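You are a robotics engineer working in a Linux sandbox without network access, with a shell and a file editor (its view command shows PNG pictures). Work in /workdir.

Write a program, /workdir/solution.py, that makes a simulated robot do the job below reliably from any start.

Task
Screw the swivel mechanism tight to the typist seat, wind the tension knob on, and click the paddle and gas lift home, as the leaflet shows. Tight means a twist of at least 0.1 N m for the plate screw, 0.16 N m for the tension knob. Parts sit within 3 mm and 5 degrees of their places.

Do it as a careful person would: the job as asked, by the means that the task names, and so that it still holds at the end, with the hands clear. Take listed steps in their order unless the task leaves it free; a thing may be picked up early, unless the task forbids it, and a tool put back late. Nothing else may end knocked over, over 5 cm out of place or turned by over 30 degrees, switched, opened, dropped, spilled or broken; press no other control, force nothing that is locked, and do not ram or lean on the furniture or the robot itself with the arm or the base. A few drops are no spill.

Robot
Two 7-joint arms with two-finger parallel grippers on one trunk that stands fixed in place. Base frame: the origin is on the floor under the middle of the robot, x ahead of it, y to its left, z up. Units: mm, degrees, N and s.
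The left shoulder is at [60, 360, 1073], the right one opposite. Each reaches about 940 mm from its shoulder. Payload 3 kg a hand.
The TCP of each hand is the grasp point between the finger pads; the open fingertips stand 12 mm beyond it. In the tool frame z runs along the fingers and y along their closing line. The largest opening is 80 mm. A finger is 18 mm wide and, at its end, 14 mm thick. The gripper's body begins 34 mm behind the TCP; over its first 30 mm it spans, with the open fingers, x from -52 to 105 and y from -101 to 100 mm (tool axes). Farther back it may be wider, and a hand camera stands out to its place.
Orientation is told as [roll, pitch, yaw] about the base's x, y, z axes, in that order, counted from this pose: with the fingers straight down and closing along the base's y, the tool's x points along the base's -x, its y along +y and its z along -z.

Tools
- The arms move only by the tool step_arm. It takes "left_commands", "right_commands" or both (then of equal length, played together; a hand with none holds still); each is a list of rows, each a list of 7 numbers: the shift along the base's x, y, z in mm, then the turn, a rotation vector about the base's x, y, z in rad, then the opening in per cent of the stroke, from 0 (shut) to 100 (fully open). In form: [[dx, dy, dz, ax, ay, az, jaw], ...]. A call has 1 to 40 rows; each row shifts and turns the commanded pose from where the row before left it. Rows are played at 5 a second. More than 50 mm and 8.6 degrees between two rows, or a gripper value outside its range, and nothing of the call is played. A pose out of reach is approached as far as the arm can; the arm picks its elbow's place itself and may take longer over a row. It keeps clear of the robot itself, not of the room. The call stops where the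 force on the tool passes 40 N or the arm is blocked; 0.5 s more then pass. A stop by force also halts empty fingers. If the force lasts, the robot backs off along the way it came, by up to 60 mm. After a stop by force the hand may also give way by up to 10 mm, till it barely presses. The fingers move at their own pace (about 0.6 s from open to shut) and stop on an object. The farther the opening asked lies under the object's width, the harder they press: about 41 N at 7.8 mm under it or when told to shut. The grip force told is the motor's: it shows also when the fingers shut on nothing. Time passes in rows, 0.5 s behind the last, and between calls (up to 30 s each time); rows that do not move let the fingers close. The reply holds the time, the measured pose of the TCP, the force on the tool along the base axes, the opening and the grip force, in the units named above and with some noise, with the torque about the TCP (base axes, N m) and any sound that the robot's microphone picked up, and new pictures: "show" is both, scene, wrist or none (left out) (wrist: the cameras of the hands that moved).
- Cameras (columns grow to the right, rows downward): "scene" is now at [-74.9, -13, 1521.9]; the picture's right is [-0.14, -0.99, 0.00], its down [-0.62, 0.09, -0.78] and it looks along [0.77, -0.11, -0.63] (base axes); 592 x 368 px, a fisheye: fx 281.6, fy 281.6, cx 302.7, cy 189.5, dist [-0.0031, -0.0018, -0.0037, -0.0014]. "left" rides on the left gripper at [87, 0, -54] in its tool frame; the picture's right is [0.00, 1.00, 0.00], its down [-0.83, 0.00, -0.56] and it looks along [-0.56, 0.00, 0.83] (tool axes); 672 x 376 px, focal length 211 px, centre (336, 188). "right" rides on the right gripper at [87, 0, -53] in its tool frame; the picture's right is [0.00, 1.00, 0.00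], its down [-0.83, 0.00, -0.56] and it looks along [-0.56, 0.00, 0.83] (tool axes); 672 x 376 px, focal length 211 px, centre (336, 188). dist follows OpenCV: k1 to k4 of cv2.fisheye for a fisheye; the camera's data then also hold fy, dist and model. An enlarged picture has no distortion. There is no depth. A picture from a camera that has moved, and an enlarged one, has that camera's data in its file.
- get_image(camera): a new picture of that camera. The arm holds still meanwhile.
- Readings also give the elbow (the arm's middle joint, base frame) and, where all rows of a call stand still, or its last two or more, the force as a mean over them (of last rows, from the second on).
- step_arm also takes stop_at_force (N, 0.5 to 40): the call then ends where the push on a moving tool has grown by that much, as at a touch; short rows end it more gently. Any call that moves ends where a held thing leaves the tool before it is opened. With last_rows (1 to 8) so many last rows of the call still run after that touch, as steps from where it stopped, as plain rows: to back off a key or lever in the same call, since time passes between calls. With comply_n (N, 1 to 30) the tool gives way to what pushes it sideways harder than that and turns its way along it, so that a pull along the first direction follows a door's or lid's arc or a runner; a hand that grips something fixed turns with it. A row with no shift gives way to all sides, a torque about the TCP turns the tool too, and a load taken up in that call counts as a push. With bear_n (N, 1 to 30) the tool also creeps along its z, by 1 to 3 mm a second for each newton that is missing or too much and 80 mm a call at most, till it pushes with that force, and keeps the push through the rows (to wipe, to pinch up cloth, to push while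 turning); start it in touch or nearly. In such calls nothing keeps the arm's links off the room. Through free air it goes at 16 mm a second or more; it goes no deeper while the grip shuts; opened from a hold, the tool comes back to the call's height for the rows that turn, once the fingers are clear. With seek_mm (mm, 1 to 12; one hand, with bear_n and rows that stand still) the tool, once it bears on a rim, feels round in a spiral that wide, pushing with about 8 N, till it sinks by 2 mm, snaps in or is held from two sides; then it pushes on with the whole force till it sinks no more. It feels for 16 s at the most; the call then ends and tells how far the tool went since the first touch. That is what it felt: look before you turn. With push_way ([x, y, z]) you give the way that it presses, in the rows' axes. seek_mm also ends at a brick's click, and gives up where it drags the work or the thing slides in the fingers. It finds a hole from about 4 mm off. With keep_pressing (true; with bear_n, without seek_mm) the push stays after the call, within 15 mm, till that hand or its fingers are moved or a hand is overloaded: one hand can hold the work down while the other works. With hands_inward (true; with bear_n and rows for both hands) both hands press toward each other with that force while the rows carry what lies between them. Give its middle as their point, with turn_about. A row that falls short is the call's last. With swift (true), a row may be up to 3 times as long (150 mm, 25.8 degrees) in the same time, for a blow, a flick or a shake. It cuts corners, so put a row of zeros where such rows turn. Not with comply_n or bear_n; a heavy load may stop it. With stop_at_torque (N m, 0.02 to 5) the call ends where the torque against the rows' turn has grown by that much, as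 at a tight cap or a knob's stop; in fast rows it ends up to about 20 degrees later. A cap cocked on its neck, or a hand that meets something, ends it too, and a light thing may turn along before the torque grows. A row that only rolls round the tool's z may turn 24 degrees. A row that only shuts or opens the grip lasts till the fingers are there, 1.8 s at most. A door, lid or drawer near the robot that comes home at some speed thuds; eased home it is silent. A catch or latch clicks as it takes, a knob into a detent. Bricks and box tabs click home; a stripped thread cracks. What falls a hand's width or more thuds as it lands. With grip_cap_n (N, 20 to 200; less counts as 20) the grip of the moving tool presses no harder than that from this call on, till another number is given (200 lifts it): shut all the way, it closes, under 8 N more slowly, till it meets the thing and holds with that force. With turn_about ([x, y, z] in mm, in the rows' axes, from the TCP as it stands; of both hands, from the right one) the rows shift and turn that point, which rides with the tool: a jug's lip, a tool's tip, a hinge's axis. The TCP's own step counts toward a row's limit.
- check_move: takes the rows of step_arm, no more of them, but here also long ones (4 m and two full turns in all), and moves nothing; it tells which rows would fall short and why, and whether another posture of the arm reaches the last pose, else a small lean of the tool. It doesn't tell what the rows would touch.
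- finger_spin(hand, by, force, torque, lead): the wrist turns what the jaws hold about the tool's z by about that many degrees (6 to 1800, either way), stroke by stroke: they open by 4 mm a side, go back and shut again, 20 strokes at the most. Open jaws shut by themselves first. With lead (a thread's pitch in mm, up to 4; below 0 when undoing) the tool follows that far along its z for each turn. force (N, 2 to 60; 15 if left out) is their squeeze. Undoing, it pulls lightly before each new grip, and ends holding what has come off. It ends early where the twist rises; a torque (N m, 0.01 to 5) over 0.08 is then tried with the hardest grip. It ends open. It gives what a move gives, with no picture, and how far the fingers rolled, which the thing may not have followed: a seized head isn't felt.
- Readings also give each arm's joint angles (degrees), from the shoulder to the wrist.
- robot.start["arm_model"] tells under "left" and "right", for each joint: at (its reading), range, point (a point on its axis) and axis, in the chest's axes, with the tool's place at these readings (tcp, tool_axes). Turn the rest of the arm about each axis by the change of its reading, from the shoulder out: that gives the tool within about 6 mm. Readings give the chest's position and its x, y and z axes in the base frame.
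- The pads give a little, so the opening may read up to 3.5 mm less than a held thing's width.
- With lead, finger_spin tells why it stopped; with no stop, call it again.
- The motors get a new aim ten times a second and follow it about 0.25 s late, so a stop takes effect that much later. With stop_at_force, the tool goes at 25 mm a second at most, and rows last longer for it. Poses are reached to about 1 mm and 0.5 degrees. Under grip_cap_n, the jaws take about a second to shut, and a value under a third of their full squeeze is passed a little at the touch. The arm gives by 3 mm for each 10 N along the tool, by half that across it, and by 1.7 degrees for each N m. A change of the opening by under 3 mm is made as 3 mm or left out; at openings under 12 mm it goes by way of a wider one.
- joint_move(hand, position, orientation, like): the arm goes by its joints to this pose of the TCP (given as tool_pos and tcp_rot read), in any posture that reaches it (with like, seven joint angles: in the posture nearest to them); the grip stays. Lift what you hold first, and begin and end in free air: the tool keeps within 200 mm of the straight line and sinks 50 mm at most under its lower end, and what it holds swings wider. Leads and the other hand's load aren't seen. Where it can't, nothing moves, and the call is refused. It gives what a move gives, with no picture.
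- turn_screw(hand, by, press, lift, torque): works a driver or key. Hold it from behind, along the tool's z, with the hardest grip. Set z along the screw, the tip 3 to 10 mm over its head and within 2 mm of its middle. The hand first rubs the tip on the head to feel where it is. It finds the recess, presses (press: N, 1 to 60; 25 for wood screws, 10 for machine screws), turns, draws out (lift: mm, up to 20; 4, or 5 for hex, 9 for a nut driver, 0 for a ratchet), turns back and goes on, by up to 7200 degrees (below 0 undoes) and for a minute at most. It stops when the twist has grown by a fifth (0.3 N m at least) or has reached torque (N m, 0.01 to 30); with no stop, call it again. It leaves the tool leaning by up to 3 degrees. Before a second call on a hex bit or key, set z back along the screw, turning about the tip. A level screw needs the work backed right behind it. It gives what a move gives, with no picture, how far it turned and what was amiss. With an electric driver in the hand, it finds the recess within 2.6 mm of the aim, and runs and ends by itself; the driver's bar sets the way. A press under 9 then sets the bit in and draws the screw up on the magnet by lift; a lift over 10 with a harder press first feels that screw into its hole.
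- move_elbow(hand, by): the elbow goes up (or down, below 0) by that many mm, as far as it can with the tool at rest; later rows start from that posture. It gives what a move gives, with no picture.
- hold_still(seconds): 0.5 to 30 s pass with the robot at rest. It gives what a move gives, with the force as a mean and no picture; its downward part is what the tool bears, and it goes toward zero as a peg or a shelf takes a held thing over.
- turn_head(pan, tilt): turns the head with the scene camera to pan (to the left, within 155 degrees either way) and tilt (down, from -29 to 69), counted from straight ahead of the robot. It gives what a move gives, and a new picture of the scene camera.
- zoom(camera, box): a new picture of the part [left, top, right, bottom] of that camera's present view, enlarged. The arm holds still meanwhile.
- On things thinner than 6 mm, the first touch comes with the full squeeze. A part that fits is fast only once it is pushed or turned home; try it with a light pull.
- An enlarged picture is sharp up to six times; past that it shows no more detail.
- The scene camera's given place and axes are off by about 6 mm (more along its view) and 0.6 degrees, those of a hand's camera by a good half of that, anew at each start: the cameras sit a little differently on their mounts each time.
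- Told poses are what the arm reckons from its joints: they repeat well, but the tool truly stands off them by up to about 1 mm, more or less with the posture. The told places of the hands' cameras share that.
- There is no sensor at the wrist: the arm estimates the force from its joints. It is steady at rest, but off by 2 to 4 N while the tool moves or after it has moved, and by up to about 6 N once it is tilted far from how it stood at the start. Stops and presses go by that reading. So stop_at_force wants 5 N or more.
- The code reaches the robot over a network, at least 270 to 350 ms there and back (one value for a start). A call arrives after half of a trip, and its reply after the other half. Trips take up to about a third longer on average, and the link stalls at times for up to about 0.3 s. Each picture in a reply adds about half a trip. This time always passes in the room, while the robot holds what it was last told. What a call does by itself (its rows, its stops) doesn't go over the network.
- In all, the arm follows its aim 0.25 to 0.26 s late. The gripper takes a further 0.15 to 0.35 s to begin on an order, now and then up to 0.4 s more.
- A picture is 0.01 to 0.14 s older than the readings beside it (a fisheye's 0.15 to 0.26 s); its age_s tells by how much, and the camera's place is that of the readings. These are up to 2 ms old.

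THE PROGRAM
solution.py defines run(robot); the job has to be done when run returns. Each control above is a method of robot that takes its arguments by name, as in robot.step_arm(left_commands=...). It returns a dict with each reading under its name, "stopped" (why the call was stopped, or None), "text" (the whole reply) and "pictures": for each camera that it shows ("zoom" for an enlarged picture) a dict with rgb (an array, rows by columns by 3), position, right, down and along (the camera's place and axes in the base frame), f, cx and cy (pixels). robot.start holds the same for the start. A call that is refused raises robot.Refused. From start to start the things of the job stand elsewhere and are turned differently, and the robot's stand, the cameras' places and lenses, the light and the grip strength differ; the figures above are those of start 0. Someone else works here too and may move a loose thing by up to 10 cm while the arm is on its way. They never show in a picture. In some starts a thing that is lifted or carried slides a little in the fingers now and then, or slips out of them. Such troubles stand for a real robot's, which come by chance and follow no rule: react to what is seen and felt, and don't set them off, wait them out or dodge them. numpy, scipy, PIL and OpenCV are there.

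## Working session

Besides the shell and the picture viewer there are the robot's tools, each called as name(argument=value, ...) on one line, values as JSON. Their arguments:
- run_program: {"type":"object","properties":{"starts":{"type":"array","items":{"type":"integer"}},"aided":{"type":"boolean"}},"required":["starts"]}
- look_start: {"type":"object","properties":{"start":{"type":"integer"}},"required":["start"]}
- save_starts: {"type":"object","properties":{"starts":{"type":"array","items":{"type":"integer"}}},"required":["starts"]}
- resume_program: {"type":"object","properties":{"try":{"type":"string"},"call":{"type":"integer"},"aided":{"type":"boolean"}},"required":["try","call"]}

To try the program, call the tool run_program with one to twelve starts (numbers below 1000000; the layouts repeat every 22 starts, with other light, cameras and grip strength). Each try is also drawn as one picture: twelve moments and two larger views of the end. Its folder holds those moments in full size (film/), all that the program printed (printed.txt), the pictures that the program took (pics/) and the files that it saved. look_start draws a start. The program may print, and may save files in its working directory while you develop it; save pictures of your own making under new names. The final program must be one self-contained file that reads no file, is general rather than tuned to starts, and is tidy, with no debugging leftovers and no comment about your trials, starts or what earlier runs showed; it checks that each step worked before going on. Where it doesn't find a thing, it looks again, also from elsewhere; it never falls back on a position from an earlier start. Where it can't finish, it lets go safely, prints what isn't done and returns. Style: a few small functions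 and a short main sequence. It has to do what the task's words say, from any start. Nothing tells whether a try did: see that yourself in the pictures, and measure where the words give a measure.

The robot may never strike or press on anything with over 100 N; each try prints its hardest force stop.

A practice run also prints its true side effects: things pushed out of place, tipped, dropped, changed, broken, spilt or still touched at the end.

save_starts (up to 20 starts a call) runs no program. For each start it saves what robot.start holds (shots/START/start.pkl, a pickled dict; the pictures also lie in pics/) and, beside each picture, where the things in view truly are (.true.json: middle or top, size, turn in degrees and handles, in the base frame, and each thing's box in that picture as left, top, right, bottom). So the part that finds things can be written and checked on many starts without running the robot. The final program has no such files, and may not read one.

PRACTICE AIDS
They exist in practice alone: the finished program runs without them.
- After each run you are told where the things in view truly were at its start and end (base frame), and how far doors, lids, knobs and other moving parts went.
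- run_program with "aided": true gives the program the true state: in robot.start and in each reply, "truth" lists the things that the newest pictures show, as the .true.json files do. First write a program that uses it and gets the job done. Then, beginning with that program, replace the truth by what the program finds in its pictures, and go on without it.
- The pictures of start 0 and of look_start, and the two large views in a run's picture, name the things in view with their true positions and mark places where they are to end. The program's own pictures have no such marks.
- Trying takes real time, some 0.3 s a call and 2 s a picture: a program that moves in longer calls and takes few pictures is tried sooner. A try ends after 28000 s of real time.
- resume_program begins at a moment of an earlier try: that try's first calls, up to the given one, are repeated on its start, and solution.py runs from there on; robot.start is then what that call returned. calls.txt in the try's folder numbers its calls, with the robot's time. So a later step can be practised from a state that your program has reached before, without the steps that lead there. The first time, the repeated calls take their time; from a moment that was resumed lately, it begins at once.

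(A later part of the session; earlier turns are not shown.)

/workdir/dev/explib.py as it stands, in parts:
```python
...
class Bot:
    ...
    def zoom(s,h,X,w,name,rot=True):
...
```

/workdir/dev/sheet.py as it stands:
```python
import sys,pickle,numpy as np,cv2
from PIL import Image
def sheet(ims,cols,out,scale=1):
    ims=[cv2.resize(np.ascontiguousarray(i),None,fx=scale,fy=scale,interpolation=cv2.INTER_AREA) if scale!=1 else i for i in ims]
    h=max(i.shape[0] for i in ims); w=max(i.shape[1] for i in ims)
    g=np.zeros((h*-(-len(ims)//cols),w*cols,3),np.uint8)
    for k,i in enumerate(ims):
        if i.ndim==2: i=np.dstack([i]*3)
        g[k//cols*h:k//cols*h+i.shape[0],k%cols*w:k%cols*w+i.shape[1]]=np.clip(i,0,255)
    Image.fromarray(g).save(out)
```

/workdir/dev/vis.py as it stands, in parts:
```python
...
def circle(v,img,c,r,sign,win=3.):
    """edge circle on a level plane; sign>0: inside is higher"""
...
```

View /workdir/my/a.png

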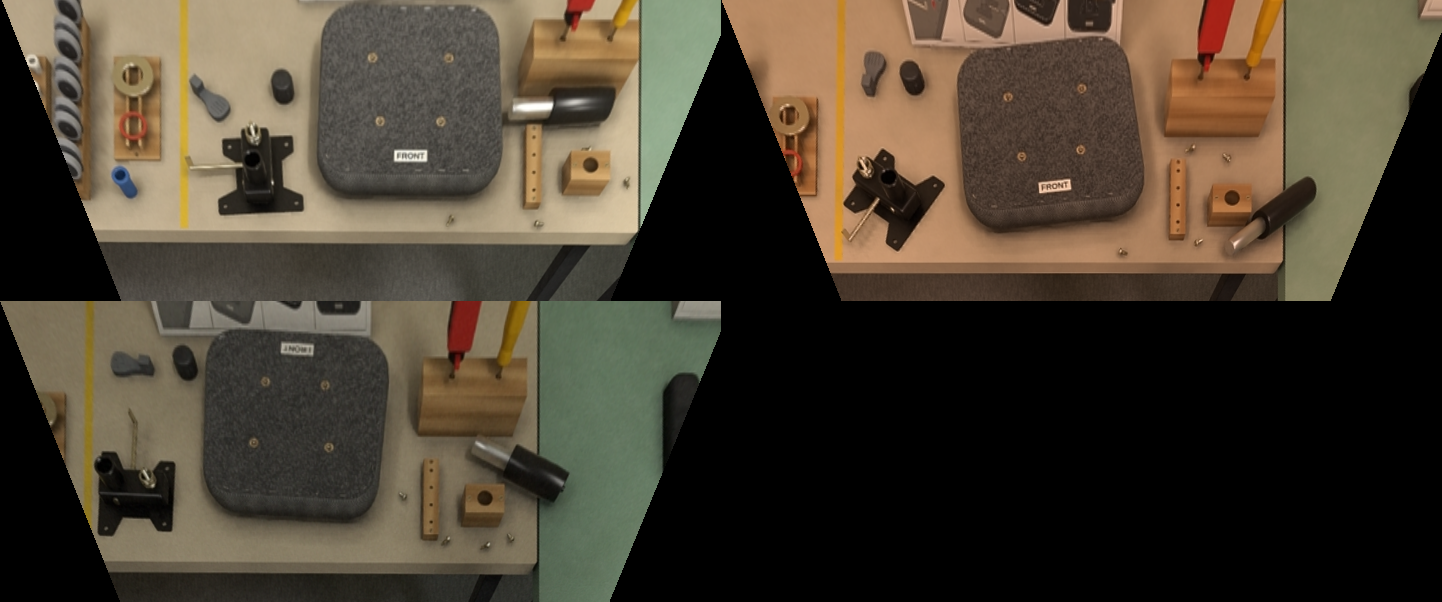

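View /workdir/my/b.png

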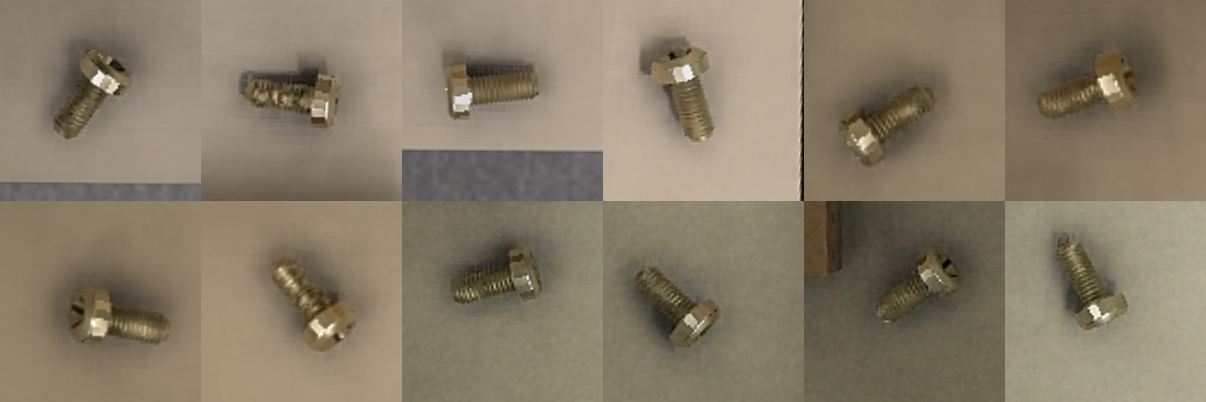

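```bash
cd /workdir; mkdir -p src; cat > src/a_head.py <<'E'
"""Assemble the typist seat as the leaflet shows: mechanism, four screws, knob, paddle, gas lift.

Lengths are in mm, angles in degrees and forces in N. A pose is a 4 x 4 matrix in the base frame.
"""
import cv2
import numpy as np
from scipy.optimize import least_squares
from scipy.spatial.transform import Rotation


class Trouble(Exception):
    """A step did not come out as it should."""


# ---------------------------------------------------------------- geometry

def shift(x=0.0, y=0.0, z=0.0):
    pose = np.eye(4)
    pose[:3, 3] = x, y, z
    return pose


def turn(axes, *angles):
    pose = np.eye(4)
    pose[:3, :3] = Rotation.from_euler(axes, angles if len(angles) > 1 else angles[0], degrees=True).as_matrix()
    return pose


def level(x, y, z, yaw=0.0):
    return shift(x, y, z) @ turn('z', yaw)


def nudge(x):
    """The pose of a shift x[:3] and a rotation vector x[3:]."""
    pose = shift(*x[:3])
    pose[:3, :3] = Rotation.from_rotvec(x[3:], degrees=True).as_matrix()
    return pose


def apply(pose, points):
    return np.asarray(points, float) @ pose[:3, :3].T + pose[:3, 3]


def at(pose):
    return pose[:3, 3].copy()


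def inverse(pose):
    return np.linalg.inv(pose)


def length(vector):
    return np.linalg.norm(vector, axis=-1)


def bearing(vector):
    return np.degrees(np.arctan2(vector[1], vector[0]))


def yaw_of(pose):
    return bearing(pose[:3, 0])


def wrap(angle):
    return (angle + 180) % 360 - 180


def hand_at(point, yaw, lean=0.0, roll=0.0):
    """The tool over a point, its camera toward yaw; it leans to the camera's side and rolls to a finger's."""
    return level(*point, yaw) @ turn('YX', lean, roll + 180)


def ring(radius, z, x=0.0, y=0.0, count=32):
    angle = np.linspace(0, 2 * np.pi, count, endpoint=False)
    return np.c_[x + radius * np.cos(angle), y + radius * np.sin(angle), np.full(count, z)]


def lathe(*profile, x=0.0, y=0.0):
    return np.vstack([ring(radius, z, x, y) for radius, z in profile])


def prism(half_outline, bottom, top):
    """A convex piece whose outline is mirrored about the x axis."""
    return np.array([(x, side * y, z) for x, y in half_outline for side in (1, -1) for z in (bottom, top)], float)


def box(xs, ys, zs):
    return np.array([(x, y, z) for x in xs for y in ys for z in zs], float)

E
cat > src/b_parts.py <<'E'

# ---------------------------------------------------------------- the parts, as convex pieces in their own frames

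SEAT_HALF, SEAT_HEIGHT = np.array([175.0, 162.0]), 55.0
HOLES = np.array([[-56, -58, 0], [56, -58, 0], [70, 58, 0], [-70, 58, 0]], float)
STRIP_HOLES = np.array([[x, 0, 0] for x in (-51, -17, 17, 51)], float)
STRIP_HEIGHT = 16.0
SCREW = [lathe((5.5, -2), (5.5, 2), (4, 3.6)), lathe((2.2, -14), (3, -13.2), (3, -2))]
SCREW_TIP = 14.0
SCREW_LYING = shift(z=5.8) @ turn('y', 78)
FINGERTIP = 12.5

E
cat > src/c_view.py <<'E'

# ---------------------------------------------------------------- pictures

class View:
    """A picture without distortion, with the place of its camera."""

    def __init__(self, picture, mount=np.eye(4)):
        self.rgb = picture['rgb'].astype(np.float32)
        self.f, self.centre = picture['f'], np.array([picture['cx'], picture['cy']])
        self.told = shift(*picture['position'])
        self.told[:3, :3] = Rotation.from_matrix(np.c_[picture['right'], picture['down'], picture['along']]).as_matrix()
        self.pose = self.told @ mount

    def project(self, points):
        seen = (np.asarray(points, float) - at(self.pose)) @ self.pose[:3, :3]
        return self.centre + self.f * seen[..., :2] / np.maximum(seen[..., 2:], 1)

    def cast(self, points, z):
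        """Where the lines of sight through the points meet the level z."""
        rays = np.asarray(points, float) - at(self.pose)
        return at(self.pose) + rays * (z - self.pose[2, 3]) / rays[..., 2:]

    def read(self, pixels, image):
        pixels = (pixels - 0.5).astype(np.float32)
        return cv2.remap(image, pixels[..., 0], pixels[..., 1], cv2.INTER_LINEAR, borderValue=(np.nan,) * 3)

    def plan(self, image, centre, half, step):
        """The image as seen from straight above on the level of centre, and the place of each of its pixels."""
        xs, ys = (np.arange(-h, h + step / 2, step) for h in np.broadcast_to(half, 2))
        grid = centre + np.stack(np.meshgrid(xs, ys, [0], indexing='ij'), -1)[:, :, 0]
        pixel = length(centre - at(self.pose)) / self.f
        return self.read(self.project(grid), blur(image, 0.4 * step / pixel)), grid

    def light(self):
        return np.log(self.rgb.mean(2) + 8)

    def warmth(self):
        """High on brass and wood, middling on the bench, low on black and grey; shadows change it little."""
        logs = np.log(blur(self.rgb, 0.7) + 8)
        return (logs[..., 0] + logs[..., 1]) / 2 - logs[..., 2]

    def gold(self):
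        return self.rgb[..., 0] * 1.5 - self.rgb[..., 2]


def blur(image, sigma):
    return cv2.GaussianBlur(image, (0, 0), max(sigma, 0.1))


def contrast(image, inside, outside):
    """At each pixel, the mean under one mask less the mean under another."""
    kernel = (inside / inside.sum() - outside / outside.sum()).astype(np.float32)
    return cv2.filter2D(np.nan_to_num(image, nan=np.nanmedian(image)), -1, kernel)


def round_spots(image, step, inside, outside):
    """The contrast between two bands of radii."""
    size = int(outside[1] / step) + 1
    radius = np.hypot(*np.mgrid[-size:size + 1, -size:size + 1]) * step
    return contrast(image, *((radius >= low) & (radius <= high) for low, high in (inside, outside)))


def match_pattern(spots, grid, pattern, yaws):
    """The level pose at which the weakest spot under the pattern is strongest, and that strength."""
    step, best = grid[1, 0, 0] - grid[0, 0, 0], (None, -np.inf)
    for yaw in yaws:
        moves = [np.array([[1, 0, -y], [0, 1, -x]]) for x, y, _ in apply(turn('z', yaw), pattern) / step]
        weakest = np.min([cv2.warpAffine(spots, move, spots.shape[::-1]) for move in moves], 0)
        if weakest.max() > best[1]:
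            best = level(*grid.reshape(-1, 3)[weakest.argmax()], yaw), weakest.max()
    return best


def fit_circle(view, image, centre, radius, window):
    """The centre of a level disc that is brighter in the image than its surround, or None."""
    centre, spokes, wanted = np.array(centre, float), ring(1, 0, count=48), radius
    for reach in (window, window / 2, window / 3):
        radii = radius + np.arange(-reach, reach, 0.05)
        profiles = view.read(view.project(centre + spokes[:, None] * radii[:, None]), image)
        if np.isnan(profiles).any():
            return None
        fall = -np.gradient(cv2.GaussianBlur(profiles, (0, 0), 5, sigmaY=0.01), axis=1)
        edge, terms = radii[fall.argmax(1)], np.c_[spokes[:, :2], np.ones(len(spokes))]
        fit = least_squares(lambda x: terms @ x - edge, [0, 0, radius], loss='cauchy', f_scale=reach / 6)
        centre[:2], radius = centre[:2] + fit.x[:2], fit.x[2]
    return centre if np.median(abs(fit.fun)) < 0.3 and abs(radius - wanted) < 0.9 else None


def fit_level(pattern, points):
    """The level pose that lays the pattern on the points."""
    cross = (points - points.mean(0)).T @ (pattern - pattern.mean(0))
    spin = turn('z', bearing([cross[0, 0] + cross[1, 1], cross[1, 0] - cross[0, 1]]))
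    return shift(*points.mean(0) - apply(spin, pattern.mean(0))) @ spin


def triangulate(sightings):
    """The point nearest to the lines of sight, each a view and a point on the line."""
    across = [(np.eye(3) - np.outer(ray, ray) / (ray @ ray), point)
              for view, point in sightings for ray in [point - at(view.pose)]]
    return np.linalg.solve(sum(a for a, _ in across), sum(a @ point for a, point in across))


def hull(points):
    return cv2.convexHull(points.astype(np.float32), returnPoints=False)[:, 0]


def silhouette(view, pieces, pose, z, step, size):
    """The part's mask in a plan of the level z, centred under the part's origin."""
    mask = np.zeros((2 * size + 1,) * 2, np.uint8)
    for piece in pieces:
        flat = (view.cast(apply(pose, piece), z) - view.cast(at(pose), z))[:, 1::-1] / step + size
        cv2.fillConvexPoly(mask, np.round(flat[hull(flat)] * 16).astype(np.int32), 1, shift=4)
    return mask


def match_shape(view, image, grid, pieces, rest, yaws, band):
    """For each place of a plan, how well the part stands out of its surround there, and at which yaw."""
    step, centre = grid[1, 0, 0] - grid[0, 0, 0], grid.mean((0, 1))
    poses = [level(*centre, yaw) @ rest for yaw in yaws]
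    extent = max(length(view.cast(apply(pose, np.vstack(pieces)), centre[2]) - view.cast(at(pose), centre[2])).max()
                 for pose in poses)
    disc = cv2.getStructuringElement(cv2.MORPH_ELLIPSE, (2 * int(band / step) + 1,) * 2)
    masks = [silhouette(view, pieces, pose, centre[2], step, int((extent + band) / step) + 1) for pose in poses]
    scores = np.array([contrast(image, mask, cv2.dilate(mask, disc) - mask) for mask in masks])
    return scores.max(0), np.asarray(yaws)[scores.argmax(0)]


def outline(view, pieces, pose, spacing):
    """Points of the part that lie on its outline in the view, and the outward normals there."""
    flats = [view.project(apply(pose, piece)) for piece in pieces]
    hulls = [flat[hull(flat)].astype(np.float32) for flat in flats]
    points, normals = [], []
    for piece, flat, own in zip(pieces, flats, hulls):
        order = hull(flat)
        order = np.r_[order, order[0]]
        run = np.r_[0, np.cumsum(length(np.diff(flat[order], axis=0)))]
        for s in np.arange(spacing / 2, run[-1], spacing):
            k = np.searchsorted(run, s) - 1
            share, (a, b) = (s - run[k]) / (run[k + 1] - run[k]), order[k:k + 2]
            edge = flat[b] - flat[a]
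            normal = np.array([edge[1], -edge[0]]) / length(edge)
            probe = tuple(map(float, flat[a] + share * edge + 1.5 * normal))
            if all(cv2.pointPolygonTest(other, probe, False) < 0 for other in hulls):
                points.append(piece[a] + share * (piece[b] - piece[a]))
                normals.append(normal)
    return np.array(points), np.array(normals)


def fit_outline(sights, pieces, place, guess, windows, hidden=None):
    """Fit place(x), the part's pose, to the edges of images in which the part is brighter than its surround.

    Gives x and the share of the outline that was found.
    """
    x = np.array(guess, float)
    for window in windows:
        edges = []
        for view, image in sights:
            scale = view.f / length(at(place(x)) - at(view.pose))
            points, normals = outline(view, pieces, place(x), 4)
            pixels, steps = view.project(apply(place(x), points)), np.linspace(-window, window, 41) * scale
            profiles = view.read(pixels[:, None] + normals[:, None] * steps[:, None], blur(image, window * scale / 8))
            fall = -np.gradient(profiles, axis=1)
            keep = ~np.isnan(fall).any(1) & ~(hidden(view, pixels) if hidden else np.zeros(len(pixels), bool))
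            if keep.sum() < 8:
                return x, 0.0
            fall, strength = fall[keep], fall[keep].max(1)
            weight = np.sqrt(np.clip(strength / max(np.percentile(strength, 60), 1e-9), 0, 1))
            found = (pixels * normals).sum(1)[keep] + steps[fall.argmax(1)]
            edges.append((view, points[keep], normals[keep], found, weight, scale))

        def misses(x, weighted=True):
            return np.concatenate([((view.project(apply(place(x), points)) * normals).sum(1) - found)
                                   * (weight if weighted else 1) / scale
                                   for view, points, normals, found, weight, scale in edges])
        start = x
        x = least_squares(lambda x: np.r_[misses(x), 0.02 * (x - start)], x, loss='cauchy', f_scale=window / 5).x
    return x, np.mean(abs(misses(x, False)) < windows[-1] / 2.5)

E
cat > src/d_arm.py <<'E'

# ---------------------------------------------------------------- the arms

CAMERA = np.array([[0, -0.829, -0.559, 87], [1, 0, 0, 0], [0, -0.559, 0.829, -54], [0, 0, 0, 1]])
STROKE = 80.0


class Arm:
    """One arm with its gripper and its camera."""

    def __init__(self, robot, side, readings):
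        self.robot, self.side, self.readings = robot, side, readings
        self.sign = 1 if side == 'left' else -1
        self.shoulder = np.add(readings['chest position'], readings['arm_model'][side]['point'][0])
        self.mount, self.opening, self.aim = np.eye(4), min(self.width, STROKE), self.pose

    @property
    def pose(self):
        return shift(*self.readings[self.side + '_tool_pos']) @ turn('xyz', *self.readings[self.side + '_tcp_rot']) \
            @ turn('y', 180)

    @property
    def width(self):
        return self.readings[self.side + '_gripper_width']

    @property
    def force(self):
        return np.array(self.readings[self.side + '_contact_force'])

    def call(self, control, **arguments):
        reply = getattr(self.robot, control)(**arguments)
        self.readings.update(reply)
        return reply

    def use(self, control, **arguments):
        """A control that moves this hand by itself."""
        reply = self.call(control, hand=self.side, **arguments)
        self.aim = self.pose
        return reply

    def stretch(self, pose):
        """How far the wrist is from the shoulder at least."""
        offset = apply(pose, [0, 0, -207]) - self.shoulder
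        along = offset @ pose[:3, 2]
        return np.hypot(along, length(offset - along * pose[:3, 2]) - 88)

    def split(self, pose):
        """The tool's lean as a rotation vector, and its yaw as counted within the range of the last joint."""
        swing = Rotation.align_vectors([pose[:3, 2]], [[0, 0, -1]])[0]
        middle = bearing(at(pose) - self.shoulder) + 135 * self.sign
        return swing.as_rotvec(), middle + wrap(bearing(swing.inv().apply(pose[:3, 0])) - middle)

    def path(self, start, end, step=40.0):
        """Poses along a straight move, one for each row; the hand turns the way that its last joint allows."""
        (lean0, yaw0), (lean1, yaw1) = self.split(start), self.split(end)
        if abs(wrap(yaw1 - yaw0)) < 15:
            yaw1 = yaw0 + wrap(yaw1 - yaw0)
        angle = abs(yaw1 - yaw0) + np.degrees(length(lean1 - lean0))
        count = int(np.ceil(max(length(at(end) - at(start)) / step, angle / min(8, step), 1e-3)))
        return [nudge(np.r_[at(start) + s * (at(end) - at(start)), np.degrees(lean0 + s * (lean1 - lean0))])
                @ hand_at((0, 0, 0), yaw0 + s * (yaw1 - yaw0)) for s in np.arange(1, count + 1) / count]

    def rows(self, poses):
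        poses = [self.aim] + list(poses)
        return [[*map(float, at(b) - at(a)), *map(float, Rotation.from_matrix(b[:3, :3] @ a[:3, :3].T).as_rotvec()),
                 float(self.opening / STROKE * 100)] for a, b in zip(poses, poses[1:])]

    def arrived(self, goal, reply):
        """Keep track of the commanded pose; after a stop or a push it is the measured one."""
        near = not reply['stopped'] and length(at(self.pose) - at(goal)) < 1.2
        self.aim = shift(*0.25 * (at(self.pose) - at(goal))) @ goal if near else self.pose

    def play(self, poses, **options):
        for first in range(0, len(poses), 40):
            part = poses[first:first + 40]
            reply = self.call('step_arm', **{self.side + '_commands': self.rows(part)}, **options)
            self.arrived(part[-1], reply)
            if reply['stopped']:
                break
        return reply

    def move(self, *goals, step=40.0):
        poses = [pose for a, b in zip((self.aim,) + goals, goals) for pose in self.path(a, b, step)]
        stopped = self.play(poses)['stopped']
        if stopped or length(at(self.pose) - at(goals[-1])) > 8:
            raise Trouble(f'the {self.side} hand did not get where it should: {stopped or "out of reach"}')

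    def settle(self, goal, within=0.3):
        """Come down on a pose until the readings show the tool over it."""
        for _ in range(6):
            self.move(shift(z=2) @ goal, goal, step=3)
            if length((at(self.pose) - at(goal))[:2]) <= within:
                break

    def feel(self, goal, force=6, step=1.0):
        """Move slowly; tells whether something was touched on the way."""
        return bool(self.play(self.path(self.aim, goal, step), stop_at_force=force)['stopped'])

    def grip(self, opening, **options):
        self.opening = opening
        self.play([self.aim] * 5, **options)
        return self.width

    def shoot(self, point, half):
        """An enlarged picture that shows so many mm to each side of a point."""
        seen = apply(inverse(self.pose @ CAMERA @ self.mount), point)
        size = np.array([336.0, 188.0])
        reach = size * np.clip(211 * half / max(seen[2], 1) / size[1], 1 / 6, 1)
        middle = np.clip(size + 211 * seen[:2] / max(seen[2], 1), reach, 2 * size - reach)
        reply = self.robot.zoom(camera=self.side, box=[*map(float, middle - reach), *map(float, middle + reach)])
        return View(reply['pictures']['zoom'], self.mount)

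E
cat > dev/hooks.py <<'E'

# ======== dev hooks
import pickle, os
from PIL import Image
np.set_printoptions(precision=2, suppress=True, linewidth=200)
LOG=[]
def keep(view,name,**extra):
    LOG.append(dict(name=name,rgb=view.rgb.astype(np.uint8),f=view.f,centre=view.centre,told=view.told,pose=view.pose,**extra))
    pickle.dump(LOG,open('log.pkl','wb'))
    return view
def draw(view,name,pieces=None,pose=None,marks=()):
    im=view.rgb.astype(np.uint8).copy()
    if pieces is not None:
        for u in view.project(apply(pose,outline(view,pieces,pose,5)[0])): cv2.circle(im,(int(u[0]),int(u[1])),0,(255,0,255),-1)
    for m in marks:
        u=view.project(m); cv2.drawMarker(im,(int(u[0]),int(u[1])),(0,255,0),cv2.MARKER_CROSS,9)
    n=len([f for f in os.listdir('.') if f.startswith('d') and f.endswith('.png')])
    Image.fromarray(im).save(f'd{n:02d}_{name}.png')
def truth(robot,name=None,cam='scene'):
    T=robot.get_image(camera=cam)['truth']
    return [t for t in T if name is None or t['name'].startswith(name)]
def tell(robot,name,cam='scene'):
    print('TRUTH',name,[(t['centre'],t.get('yaw'),t.get('tilt')) for t in truth(robot,name,cam)])
def brief(r):
    print('  >',' | '.join(l for l in r['text'].split('\n') if not l.startswith(('left_','right_','chest','head','clock','left joints','right joints','stops so')))[:600])
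def show(a,tag=''):
    r=a.readings; h=a.side
    print(tag,r['clock'],r[h+'_tool_pos'],r[h+'_tcp_rot'],'F',r[h+'_contact_force'],'w',a.width,r[h+'_gripper_force'],'q',[int(q) for q in r[h+'_joint angles']])
E
cat > dev/off.py <<'E'
# offline helpers: loads the sources
import sys,glob,pickle; sys.path.insert(0,'/workdir/dev')
for f in sorted(glob.glob('/workdir/src/*.py')): exec(compile(open(f).read(),f,'exec'))
from sheet import sheet
np.set_printoptions(precision=2, suppress=True, linewidth=200)
def unlog(e):
    v=View.__new__(View); v.rgb=e['rgb'].astype(np.float32); v.f=e['f']; v.centre=e['centre']; v.told=e['told']; v.pose=e['pose']; return v
def overlay(view,pieces,pose,crop=None,size=200,img=None):
    im=(view.rgb if img is None else np.dstack([img]*3) if img.ndim==2 else img).clip(0,255).astype(np.uint8)
    u=view.project(apply(pose,outline(view,pieces,pose,3)[0]))
    if crop:
        c=view.project(at(pose)); s=size/(2*crop*view.f/length(at(pose)-at(view.pose)))
        im=cv2.warpAffine(im,np.array([[s,0,size/2-s*(c[0]-.5)],[0,s,size/2-s*(c[1]-.5)]]),(size,size),flags=cv2.INTER_CUBIC); u=(u-c)*s+size/2+.5
    else: im=im.copy()
    for p in u: cv2.circle(im,(int(p[0]),int(p[1])),0,(255,0,255),-1)
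    return im
E
cat > src/e_find.py <<'E'

# ---------------------------------------------------------------- finding things

def inserts_in(view, seat, window=5.0):
    """The seat's brass inserts that the view shows, by their number."""
    gold, found = view.gold(), {}
    for k, guess in enumerate(apply(seat, HOLES)):
        image, grid = view.plan(gold, guess, window + 13, 0.5)
        if not np.isnan(image).any():
            spots = round_spots(image, 0.5, (4.5, 7.5), (9, 12))[26:-26, 26:-26]
            centre = fit_circle(view, gold, grid[26:-26, 26:-26].reshape(-1, 3)[spots.argmax()], 8, 2)
            if centre is not None:
                found[k] = centre
    return found


def fit_mount(views, seat):
    """The camera's error on its mount and the seat's pose, from views of the inserts."""
    sights = [(view, k, view.project(centre)) for view in views for k, centre in inserts_in(view, seat, 12).items()]

    def misses(x):
        for view in views:
            view.pose = view.told @ nudge(x[:6])
        holes = apply(seat @ level(*x[6:]), HOLES)
        return np.concatenate([(view.project(holes[k]) - pixel) * length(holes[k] - at(view.pose)) / view.f
                               for view, k, pixel in sights])
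    if len(sights) < 10:
        raise Trouble('too few of the inserts were seen')
    fit = least_squares(misses, np.zeros(10), loss='cauchy', f_scale=0.3)
    return nudge(fit.x[:6]), seat @ level(*fit.x[6:]), np.median(abs(fit.fun))


def screw_in(view, near, reach):
    """The best match for a screw that lies on the level of near, and how well it fits."""
    warmth = view.warmth()
    image, grid = view.plan(warmth, view.cast(near + [0, 0, 5], near[2]), reach + 20, 0.4)
    scores, yaws = match_shape(view, image, grid, SCREW, SCREW_LYING, range(0, 360, 10), 2.5)
    scores[length(grid - grid.mean((0, 1))) > reach] = -np.inf
    x, y, _ = view.cast(grid.reshape(-1, 3)[scores.argmax()], near[2] + SCREW_LYING[2, 3])

    def place(x):
        return level(x[0], x[1], near[2], x[2]) @ SCREW_LYING
    x, share = fit_outline([(view, warmth)], SCREW, place, (x, y, yaws.flat[scores.argmax()]), (1.5, 1, 0.8))
    return place(x), scores.max(), share

E
cat > dev/t1.py <<'E'
exec(open('dev/off.py').read())
crops=[]
for run in ('012_start0','012_start8','012_start9','009_start1','009_start2'):
    S=pickle.load(open(f'runs/{run}/shots.pkl','rb'))
    T=[t for s in S for t in s['truth'] if t['name']=='typist seat'][0]
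    for h in ('left','right'):
        m,seat,e=fit_mount([View(s['pic']) for s in S if s['name']=='seat' and s['hand']==h],level(*T['centre'][:2],795,T['yaw']))
        print(run,h,at(m),Rotation.from_matrix(m[:3,:3]).as_rotvec(degrees=True),at(seat),yaw_of(seat).round(2),e.round(3))
    for p in {tuple(t['centre']) for s in S for t in s['truth'] if t['name']=='plate screw'}:
        p=np.array(p); p[2]=740
        V=[View(s['pic'],m) for s in S if s['name'] in('right','strip')]
        V=[v for v in V if not np.isnan(v.plan(v.light(),p,15,1)[0]).any()]
        if not V: continue
        v=min(V,key=lambda v:length(at(v.pose)[:2]-p[:2]))
        pose,sc,sh=screw_in(v,p,15)
        print('    ',apply(pose,[0,0,-5])-p,round(float(sc),3),round(sh,2))
        crops+=[overlay(v,SCREW,pose,16,160),overlay(v,SCREW,pose,16,160,v.warmth()*300)]
sheet(crops,10,'my/a.png')
E
python3 dev/t1.py
```

```text
012_start0 left [ 3.75 -2.94 -0.57] [-0.06 -0.07  0.42] [781.12 -91.66 792.88] -89.94 0.07
012_start0 right [ 3.96  4.27 -3.22] [-0.12 -0.27  0.08] [781.39 -87.99 795.47] -90.32 0.13
     [0.69 1.85 4.76] 0.158 0.38
     [0.6  1.24 4.76] 0.171 0.58
     [1.95 1.91 4.76] 0.163 0.52
     [1.2  2.55 4.76] 0.154 0.48
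012_start8 left [ 5.74 -3.18  1.7 ] [0.07 0.01 0.47] [740.    68.88 794.04] -83.73 0.065
012_start8 right [-0.37  0.99 -7.21] [ 0.14 -0.13  0.25] [740.    69.5  795.28] -83.67 0.054
     [0.01 1.18 4.76] 0.157 0.42
     [0.99 0.49 4.76] 0.202 0.55
     [0.93 0.44 4.76] 0.143 0.45
     [ 0.39 -0.58  4.76] 0.17 0.57
012_start9 left [-0.96 -3.23  4.89] [-0.07 -0.07  0.06] [751.41 129.11 794.18] 86.79 0.061
012_start9 right [-0.29  4.32 -7.18] [-0.27  0.29  0.38] [753.2  129.46 795.23] 86.95 0.116
     [0.55 0.24 4.76] 0.178 0.52
     [-0.24  0.28  4.76] 0.169 0.57
     [ 0.07 -0.28  4.76] 0.162 0.59
     [ 0.13 -0.03  4.76] 0.155 0.5
009_start1 left [ 1.81  1.46 -1.07] [-0.33  0.08  0.23] [709.28 -16.94 794.81] 2.18 0.068
009_start1 right [-3.68  3.63 -1.42] [ 0.12 -0.28  0.3 ] [708.6  -17.64 794.78] 2.14 0.096
     [0.18 0.31 4.76] 0.119 0.59
     [ 0.19 -1.03  4.76] 0.148 0.43
     [-0.07 -0.81  4.76] 0.137 0.36
     [ 0.34 -0.41  4.76] 0.146 0.48
009_start2 left [ 0.39  0.93 -5.72] [-0.13  0.53  0.2 ] [706.2  -32.1  794.68] -90.17 0.088
009_start2 right [-0.69  0.34  2.09] [-0.01  0.02  0.19] [707.55 -31.2  794.98] -90.26 0.052
     [0.77 1.   4.76] 0.147 0.36
     [-0.2  -0.69  4.76] 0.126 0.44
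     [-0.13  1.49  4.76] 0.128 0.42
     [-0.22  2.52  4.76] 0.096 0.58
```

View /workdir/my/a.png

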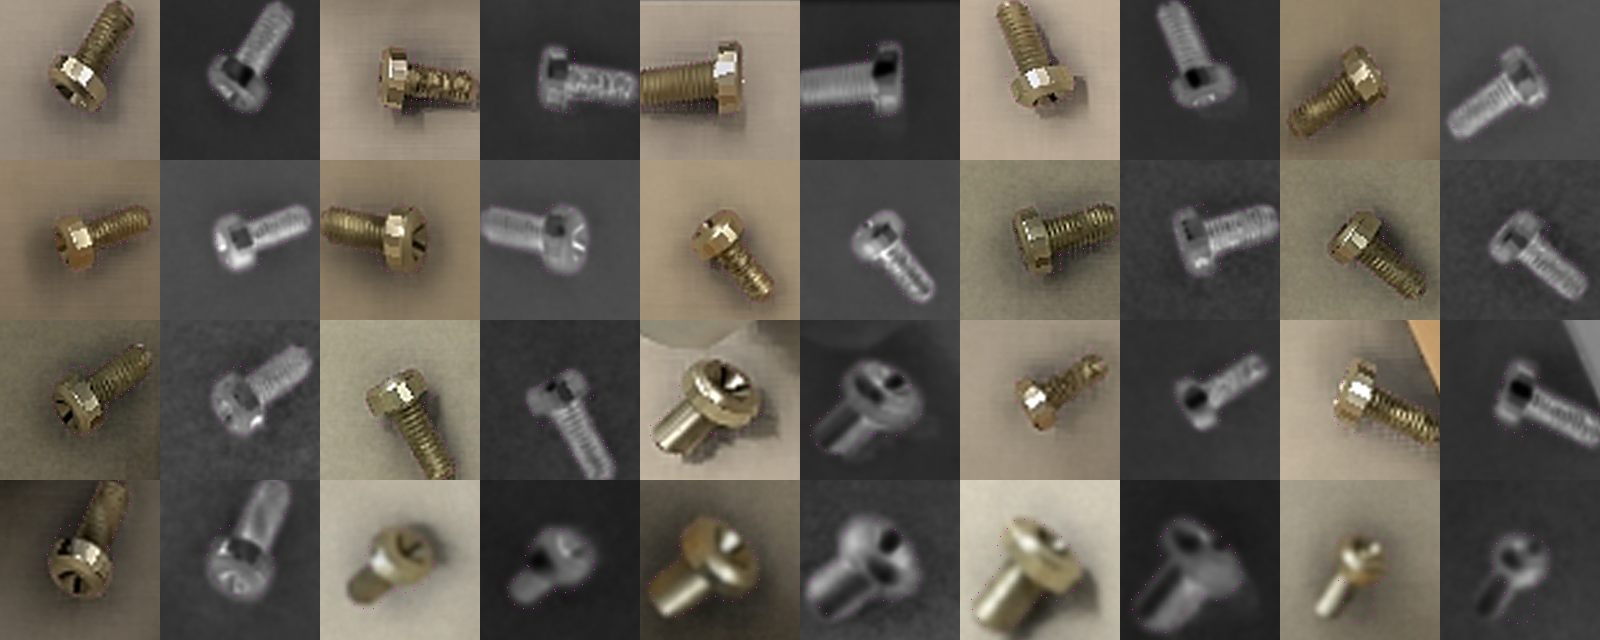

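```bash
cd /workdir; ls; ls src dev my runs | head -150; wc -l src/*.py dev/*.py
```

```text
dev
my
pics
runs
shots
solution.py
src
start0
dev:
cal1.py
e1.py
e2.py
e3.py
e4.py
e5.py
e6.py
e7.py
e8.py
e9.py
explib.py
grid.py
hooks.py
m1.py
m2.py
m3.py
off.py
sheet.py
t1.py
vis.py

my:
a.png
b.png
scenes.png

runs:
002_start0
003_start0
004_start0
005_start0
006_start0
007_start2
007_start3
008_start2
008_start3
009_start1
009_start2
010_start1
011_start1
012_start0
012_start8
012_start9

src:
a_head.py
b_parts.py
c_view.py
d_arm.py
e_find.py
   89 src/a_head.py
   12 src/b_parts.py
  178 src/c_view.py
  112 src/d_arm.py
   45 src/e_find.py
   38 dev/cal1.py
   17 dev/e1.py
   25 dev/e2.py
   27 dev/e3.py
   14 dev/e4.py
   18 dev/e5.py
   27 dev/e6.py
   19 dev/e7.py
   28 dev/e8.py
   35 dev/e9.py
   85 dev/explib.py
   10 dev/grid.py
   28 dev/hooks.py
   20 dev/m1.py
   27 dev/m2.py
   18 dev/m3.py
   16 dev/off.py
   10 dev/sheet.py
   18 dev/t1.py
   51 dev/vis.py
  967 total
```

```bash
cd /workdir; cat src/a_head.py src/b_parts.py src/c_view.py
```

```text
"""Assemble the typist seat as the leaflet shows: mechanism, four screws, knob, paddle, gas lift.

Lengths are in mm, angles in degrees and forces in N. A pose is a 4 x 4 matrix in the base frame.
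"""
import cv2
import numpy as np
from scipy.optimize import least_squares
from scipy.spatial.transform import Rotation


class Trouble(Exception):
    """A step did not come out as it should."""


# ---------------------------------------------------------------- geometry

def shift(x=0.0, y=0.0, z=0.0):
    pose = np.eye(4)
    pose[:3, 3] = x, y, z
    return pose


def turn(axes, *angles):
    pose = np.eye(4)
    pose[:3, :3] = Rotation.from_euler(axes, angles if len(angles) > 1 else angles[0], degrees=True).as_matrix()
    return pose


def level(x, y, z, yaw=0.0):
    return shift(x, y, z) @ turn('z', yaw)


def nudge(x):
    """The pose of a shift x[:3] and a rotation vector x[3:]."""
    pose = shift(*x[:3])
    pose[:3, :3] = Rotation.from_rotvec(x[3:], degrees=True).as_matrix()
    return pose


def apply(pose, points):
    return np.asarray(points, float) @ pose[:3, :3].T + pose[:3, 3]


def at(pose):
    return pose[:3, 3].copy()


def inverse(pose):
    return np.linalg.inv(pose)


def length(vector):
    return np.linalg.norm(vector, axis=-1)


def bearing(vector):
    return np.degrees(np.arctan2(vector[1], vector[0]))


def yaw_of(pose):
    return bearing(pose[:3, 0])


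def wrap(angle):
    return (angle + 180) % 360 - 180


def hand_at(point, yaw, lean=0.0, roll=0.0):
    """The tool over a point, its camera toward yaw; it leans to the camera's side and rolls to a finger's."""
    return level(*point, yaw) @ turn('YX', lean, roll + 180)


def ring(radius, z, x=0.0, y=0.0, count=32):
    angle = np.linspace(0, 2 * np.pi, count, endpoint=False)
    return np.c_[x + radius * np.cos(angle), y + radius * np.sin(angle), np.full(count, z)]


def lathe(*profile, x=0.0, y=0.0):
    return np.vstack([ring(radius, z, x, y) for radius, z in profile])


def prism(half_outline, bottom, top):
    """A convex piece whose outline is mirrored about the x axis."""
    return np.array([(x, side * y, z) for x, y in half_outline for side in (1, -1) for z in (bottom, top)], float)


def box(xs, ys, zs):
    return np.array([(x, y, z) for x in xs for y in ys for z in zs], float)


# ---------------------------------------------------------------- the parts, as convex pieces in their own frames

SEAT_HALF, SEAT_HEIGHT = np.array([175.0, 162.0]), 55.0
HOLES = np.array([[-56, -58, 0], [56, -58, 0], [70, 58, 0], [-70, 58, 0]], float)
STRIP_HOLES = np.array([[x, 0, 0] for x in (-51, -17, 17, 51)], float)
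STRIP_HEIGHT = 16.0
SCREW = [lathe((5.5, -2), (5.5, 2), (4, 3.6)), lathe((2.2, -14), (3, -13.2), (3, -2))]
SCREW_TIP = 14.0
SCREW_LYING = shift(z=5.8) @ turn('y', 78)
FINGERTIP = 12.5


# ---------------------------------------------------------------- pictures

class View:
    """A picture without distortion, with the place of its camera."""

    def __init__(self, picture, mount=np.eye(4)):
        self.rgb = picture['rgb'].astype(np.float32)
        self.f, self.centre = picture['f'], np.array([picture['cx'], picture['cy']])
        self.told = shift(*picture['position'])
        self.told[:3, :3] = Rotation.from_matrix(np.c_[picture['right'], picture['down'], picture['along']]).as_matrix()
        self.pose = self.told @ mount

    def project(self, points):
        seen = (np.asarray(points, float) - at(self.pose)) @ self.pose[:3, :3]
        return self.centre + self.f * seen[..., :2] / np.maximum(seen[..., 2:], 1)

    def cast(self, points, z):
        """Where the lines of sight through the points meet the level z."""
        rays = np.asarray(points, float) - at(self.pose)
        return at(self.pose) + rays * (z - self.pose[2, 3]) / rays[..., 2:]

    def read(self, pixels, image):
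        pixels = (pixels - 0.5).astype(np.float32)
        return cv2.remap(image, pixels[..., 0], pixels[..., 1], cv2.INTER_LINEAR, borderValue=(np.nan,) * 3)

    def plan(self, image, centre, half, step):
        """The image as seen from straight above on the level of centre, and the place of each of its pixels."""
        xs, ys = (np.arange(-h, h + step / 2, step) for h in np.broadcast_to(half, 2))
        grid = centre + np.stack(np.meshgrid(xs, ys, [0], indexing='ij'), -1)[:, :, 0]
        pixel = length(centre - at(self.pose)) / self.f
        return self.read(self.project(grid), blur(image, 0.4 * step / pixel)), grid

    def light(self):
        return np.log(self.rgb.mean(2) + 8)

    def warmth(self):
        """High on brass and wood, middling on the bench, low on black and grey; shadows change it little."""
        logs = np.log(blur(self.rgb, 0.7) + 8)
        return (logs[..., 0] + logs[..., 1]) / 2 - logs[..., 2]

    def gold(self):
        return self.rgb[..., 0] * 1.5 - self.rgb[..., 2]


def blur(image, sigma):
    return cv2.GaussianBlur(image, (0, 0), max(sigma, 0.1))


def contrast(image, inside, outside):
    """At each pixel, the mean under one mask less the mean under another."""
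    kernel = (inside / inside.sum() - outside / outside.sum()).astype(np.float32)
    return cv2.filter2D(np.nan_to_num(image, nan=np.nanmedian(image)), -1, kernel)


def round_spots(image, step, inside, outside):
    """The contrast between two bands of radii."""
    size = int(outside[1] / step) + 1
    radius = np.hypot(*np.mgrid[-size:size + 1, -size:size + 1]) * step
    return contrast(image, *((radius >= low) & (radius <= high) for low, high in (inside, outside)))


def match_pattern(spots, grid, pattern, yaws):
    """The level pose at which the weakest spot under the pattern is strongest, and that strength."""
    step, best = grid[1, 0, 0] - grid[0, 0, 0], (None, -np.inf)
    for yaw in yaws:
        moves = [np.array([[1, 0, -y], [0, 1, -x]]) for x, y, _ in apply(turn('z', yaw), pattern) / step]
        weakest = np.min([cv2.warpAffine(spots, move, spots.shape[::-1]) for move in moves], 0)
        if weakest.max() > best[1]:
            best = level(*grid.reshape(-1, 3)[weakest.argmax()], yaw), weakest.max()
    return best


def fit_circle(view, image, centre, radius, window):
    """The centre of a level disc that is brighter in the image than its surround, or None."""
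    centre, spokes, wanted = np.array(centre, float), ring(1, 0, count=48), radius
    for reach in (window, window / 2, window / 3):
        radii = radius + np.arange(-reach, reach, 0.05)
        profiles = view.read(view.project(centre + spokes[:, None] * radii[:, None]), image)
        if np.isnan(profiles).any():
            return None
        fall = -np.gradient(cv2.GaussianBlur(profiles, (0, 0), 5, sigmaY=0.01), axis=1)
        edge, terms = radii[fall.argmax(1)], np.c_[spokes[:, :2], np.ones(len(spokes))]
        fit = least_squares(lambda x: terms @ x - edge, [0, 0, radius], loss='cauchy', f_scale=reach / 6)
        centre[:2], radius = centre[:2] + fit.x[:2], fit.x[2]
    return centre if np.median(abs(fit.fun)) < 0.3 and abs(radius - wanted) < 0.9 else None


def fit_level(pattern, points):
    """The level pose that lays the pattern on the points."""
    cross = (points - points.mean(0)).T @ (pattern - pattern.mean(0))
    spin = turn('z', bearing([cross[0, 0] + cross[1, 1], cross[1, 0] - cross[0, 1]]))
    return shift(*points.mean(0) - apply(spin, pattern.mean(0))) @ spin


def triangulate(sightings):
    """The point nearest to the lines of sight, each a view and a point on the line."""
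    across = [(np.eye(3) - np.outer(ray, ray) / (ray @ ray), point)
              for view, point in sightings for ray in [point - at(view.pose)]]
    return np.linalg.solve(sum(a for a, _ in across), sum(a @ point for a, point in across))


def hull(points):
    return cv2.convexHull(points.astype(np.float32), returnPoints=False)[:, 0]


def silhouette(view, pieces, pose, z, step, size):
    """The part's mask in a plan of the level z, centred under the part's origin."""
    mask = np.zeros((2 * size + 1,) * 2, np.uint8)
    for piece in pieces:
        flat = (view.cast(apply(pose, piece), z) - view.cast(at(pose), z))[:, 1::-1] / step + size
        cv2.fillConvexPoly(mask, np.round(flat[hull(flat)] * 16).astype(np.int32), 1, shift=4)
    return mask


def match_shape(view, image, grid, pieces, rest, yaws, band):
    """For each place of a plan, how well the part stands out of its surround there, and at which yaw."""
    step, centre = grid[1, 0, 0] - grid[0, 0, 0], grid.mean((0, 1))
    poses = [level(*centre, yaw) @ rest for yaw in yaws]
    extent = max(length(view.cast(apply(pose, np.vstack(pieces)), centre[2]) - view.cast(at(pose), centre[2])).max()
                 for pose in poses)
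    disc = cv2.getStructuringElement(cv2.MORPH_ELLIPSE, (2 * int(band / step) + 1,) * 2)
    masks = [silhouette(view, pieces, pose, centre[2], step, int((extent + band) / step) + 1) for pose in poses]
    scores = np.array([contrast(image, mask, cv2.dilate(mask, disc) - mask) for mask in masks])
    return scores.max(0), np.asarray(yaws)[scores.argmax(0)]


def outline(view, pieces, pose, spacing):
    """Points of the part that lie on its outline in the view, and the outward normals there."""
    flats = [view.project(apply(pose, piece)) for piece in pieces]
    hulls = [flat[hull(flat)].astype(np.float32) for flat in flats]
    points, normals = [], []
    for piece, flat, own in zip(pieces, flats, hulls):
        order = hull(flat)
        order = np.r_[order, order[0]]
        run = np.r_[0, np.cumsum(length(np.diff(flat[order], axis=0)))]
        for s in np.arange(spacing / 2, run[-1], spacing):
            k = np.searchsorted(run, s) - 1
            share, (a, b) = (s - run[k]) / (run[k + 1] - run[k]), order[k:k + 2]
            edge = flat[b] - flat[a]
            normal = np.array([edge[1], -edge[0]]) / length(edge)
            probe = tuple(map(float, flat[a] + share * edge + 1.5 * normal))
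            if all(cv2.pointPolygonTest(other, probe, False) < 0 for other in hulls):
                points.append(piece[a] + share * (piece[b] - piece[a]))
                normals.append(normal)
    return np.array(points), np.array(normals)


def fit_outline(sights, pieces, place, guess, windows, hidden=None):
    """Fit place(x), the part's pose, to the edges of images in which the part is brighter than its surround.

    Gives x and the share of the outline that was found.
    """
    x = np.array(guess, float)
    for window in windows:
        edges = []
        for view, image in sights:
            scale = view.f / length(at(place(x)) - at(view.pose))
            points, normals = outline(view, pieces, place(x), 4)
            pixels, steps = view.project(apply(place(x), points)), np.linspace(-window, window, 41) * scale
            profiles = view.read(pixels[:, None] + normals[:, None] * steps[:, None], blur(image, window * scale / 8))
            fall = -np.gradient(profiles, axis=1)
            keep = ~np.isnan(fall).any(1) & ~(hidden(view, pixels) if hidden else np.zeros(len(pixels), bool))
            if keep.sum() < 8:
                return x, 0.0
            fall, strength = fall[keep], fall[keep].max(1)
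            weight = np.sqrt(np.clip(strength / max(np.percentile(strength, 60), 1e-9), 0, 1))
            found = (pixels * normals).sum(1)[keep] + steps[fall.argmax(1)]
            edges.append((view, points[keep], normals[keep], found, weight, scale))

        def misses(x, weighted=True):
            return np.concatenate([((view.project(apply(place(x), points)) * normals).sum(1) - found)
                                   * (weight if weighted else 1) / scale
                                   for view, points, normals, found, weight, scale in edges])
        start = x
        x = least_squares(lambda x: np.r_[misses(x), 0.02 * (x - start)], x, loss='cauchy', f_scale=window / 5).x
    return x, np.mean(abs(misses(x, False)) < windows[-1] / 2.5)
```

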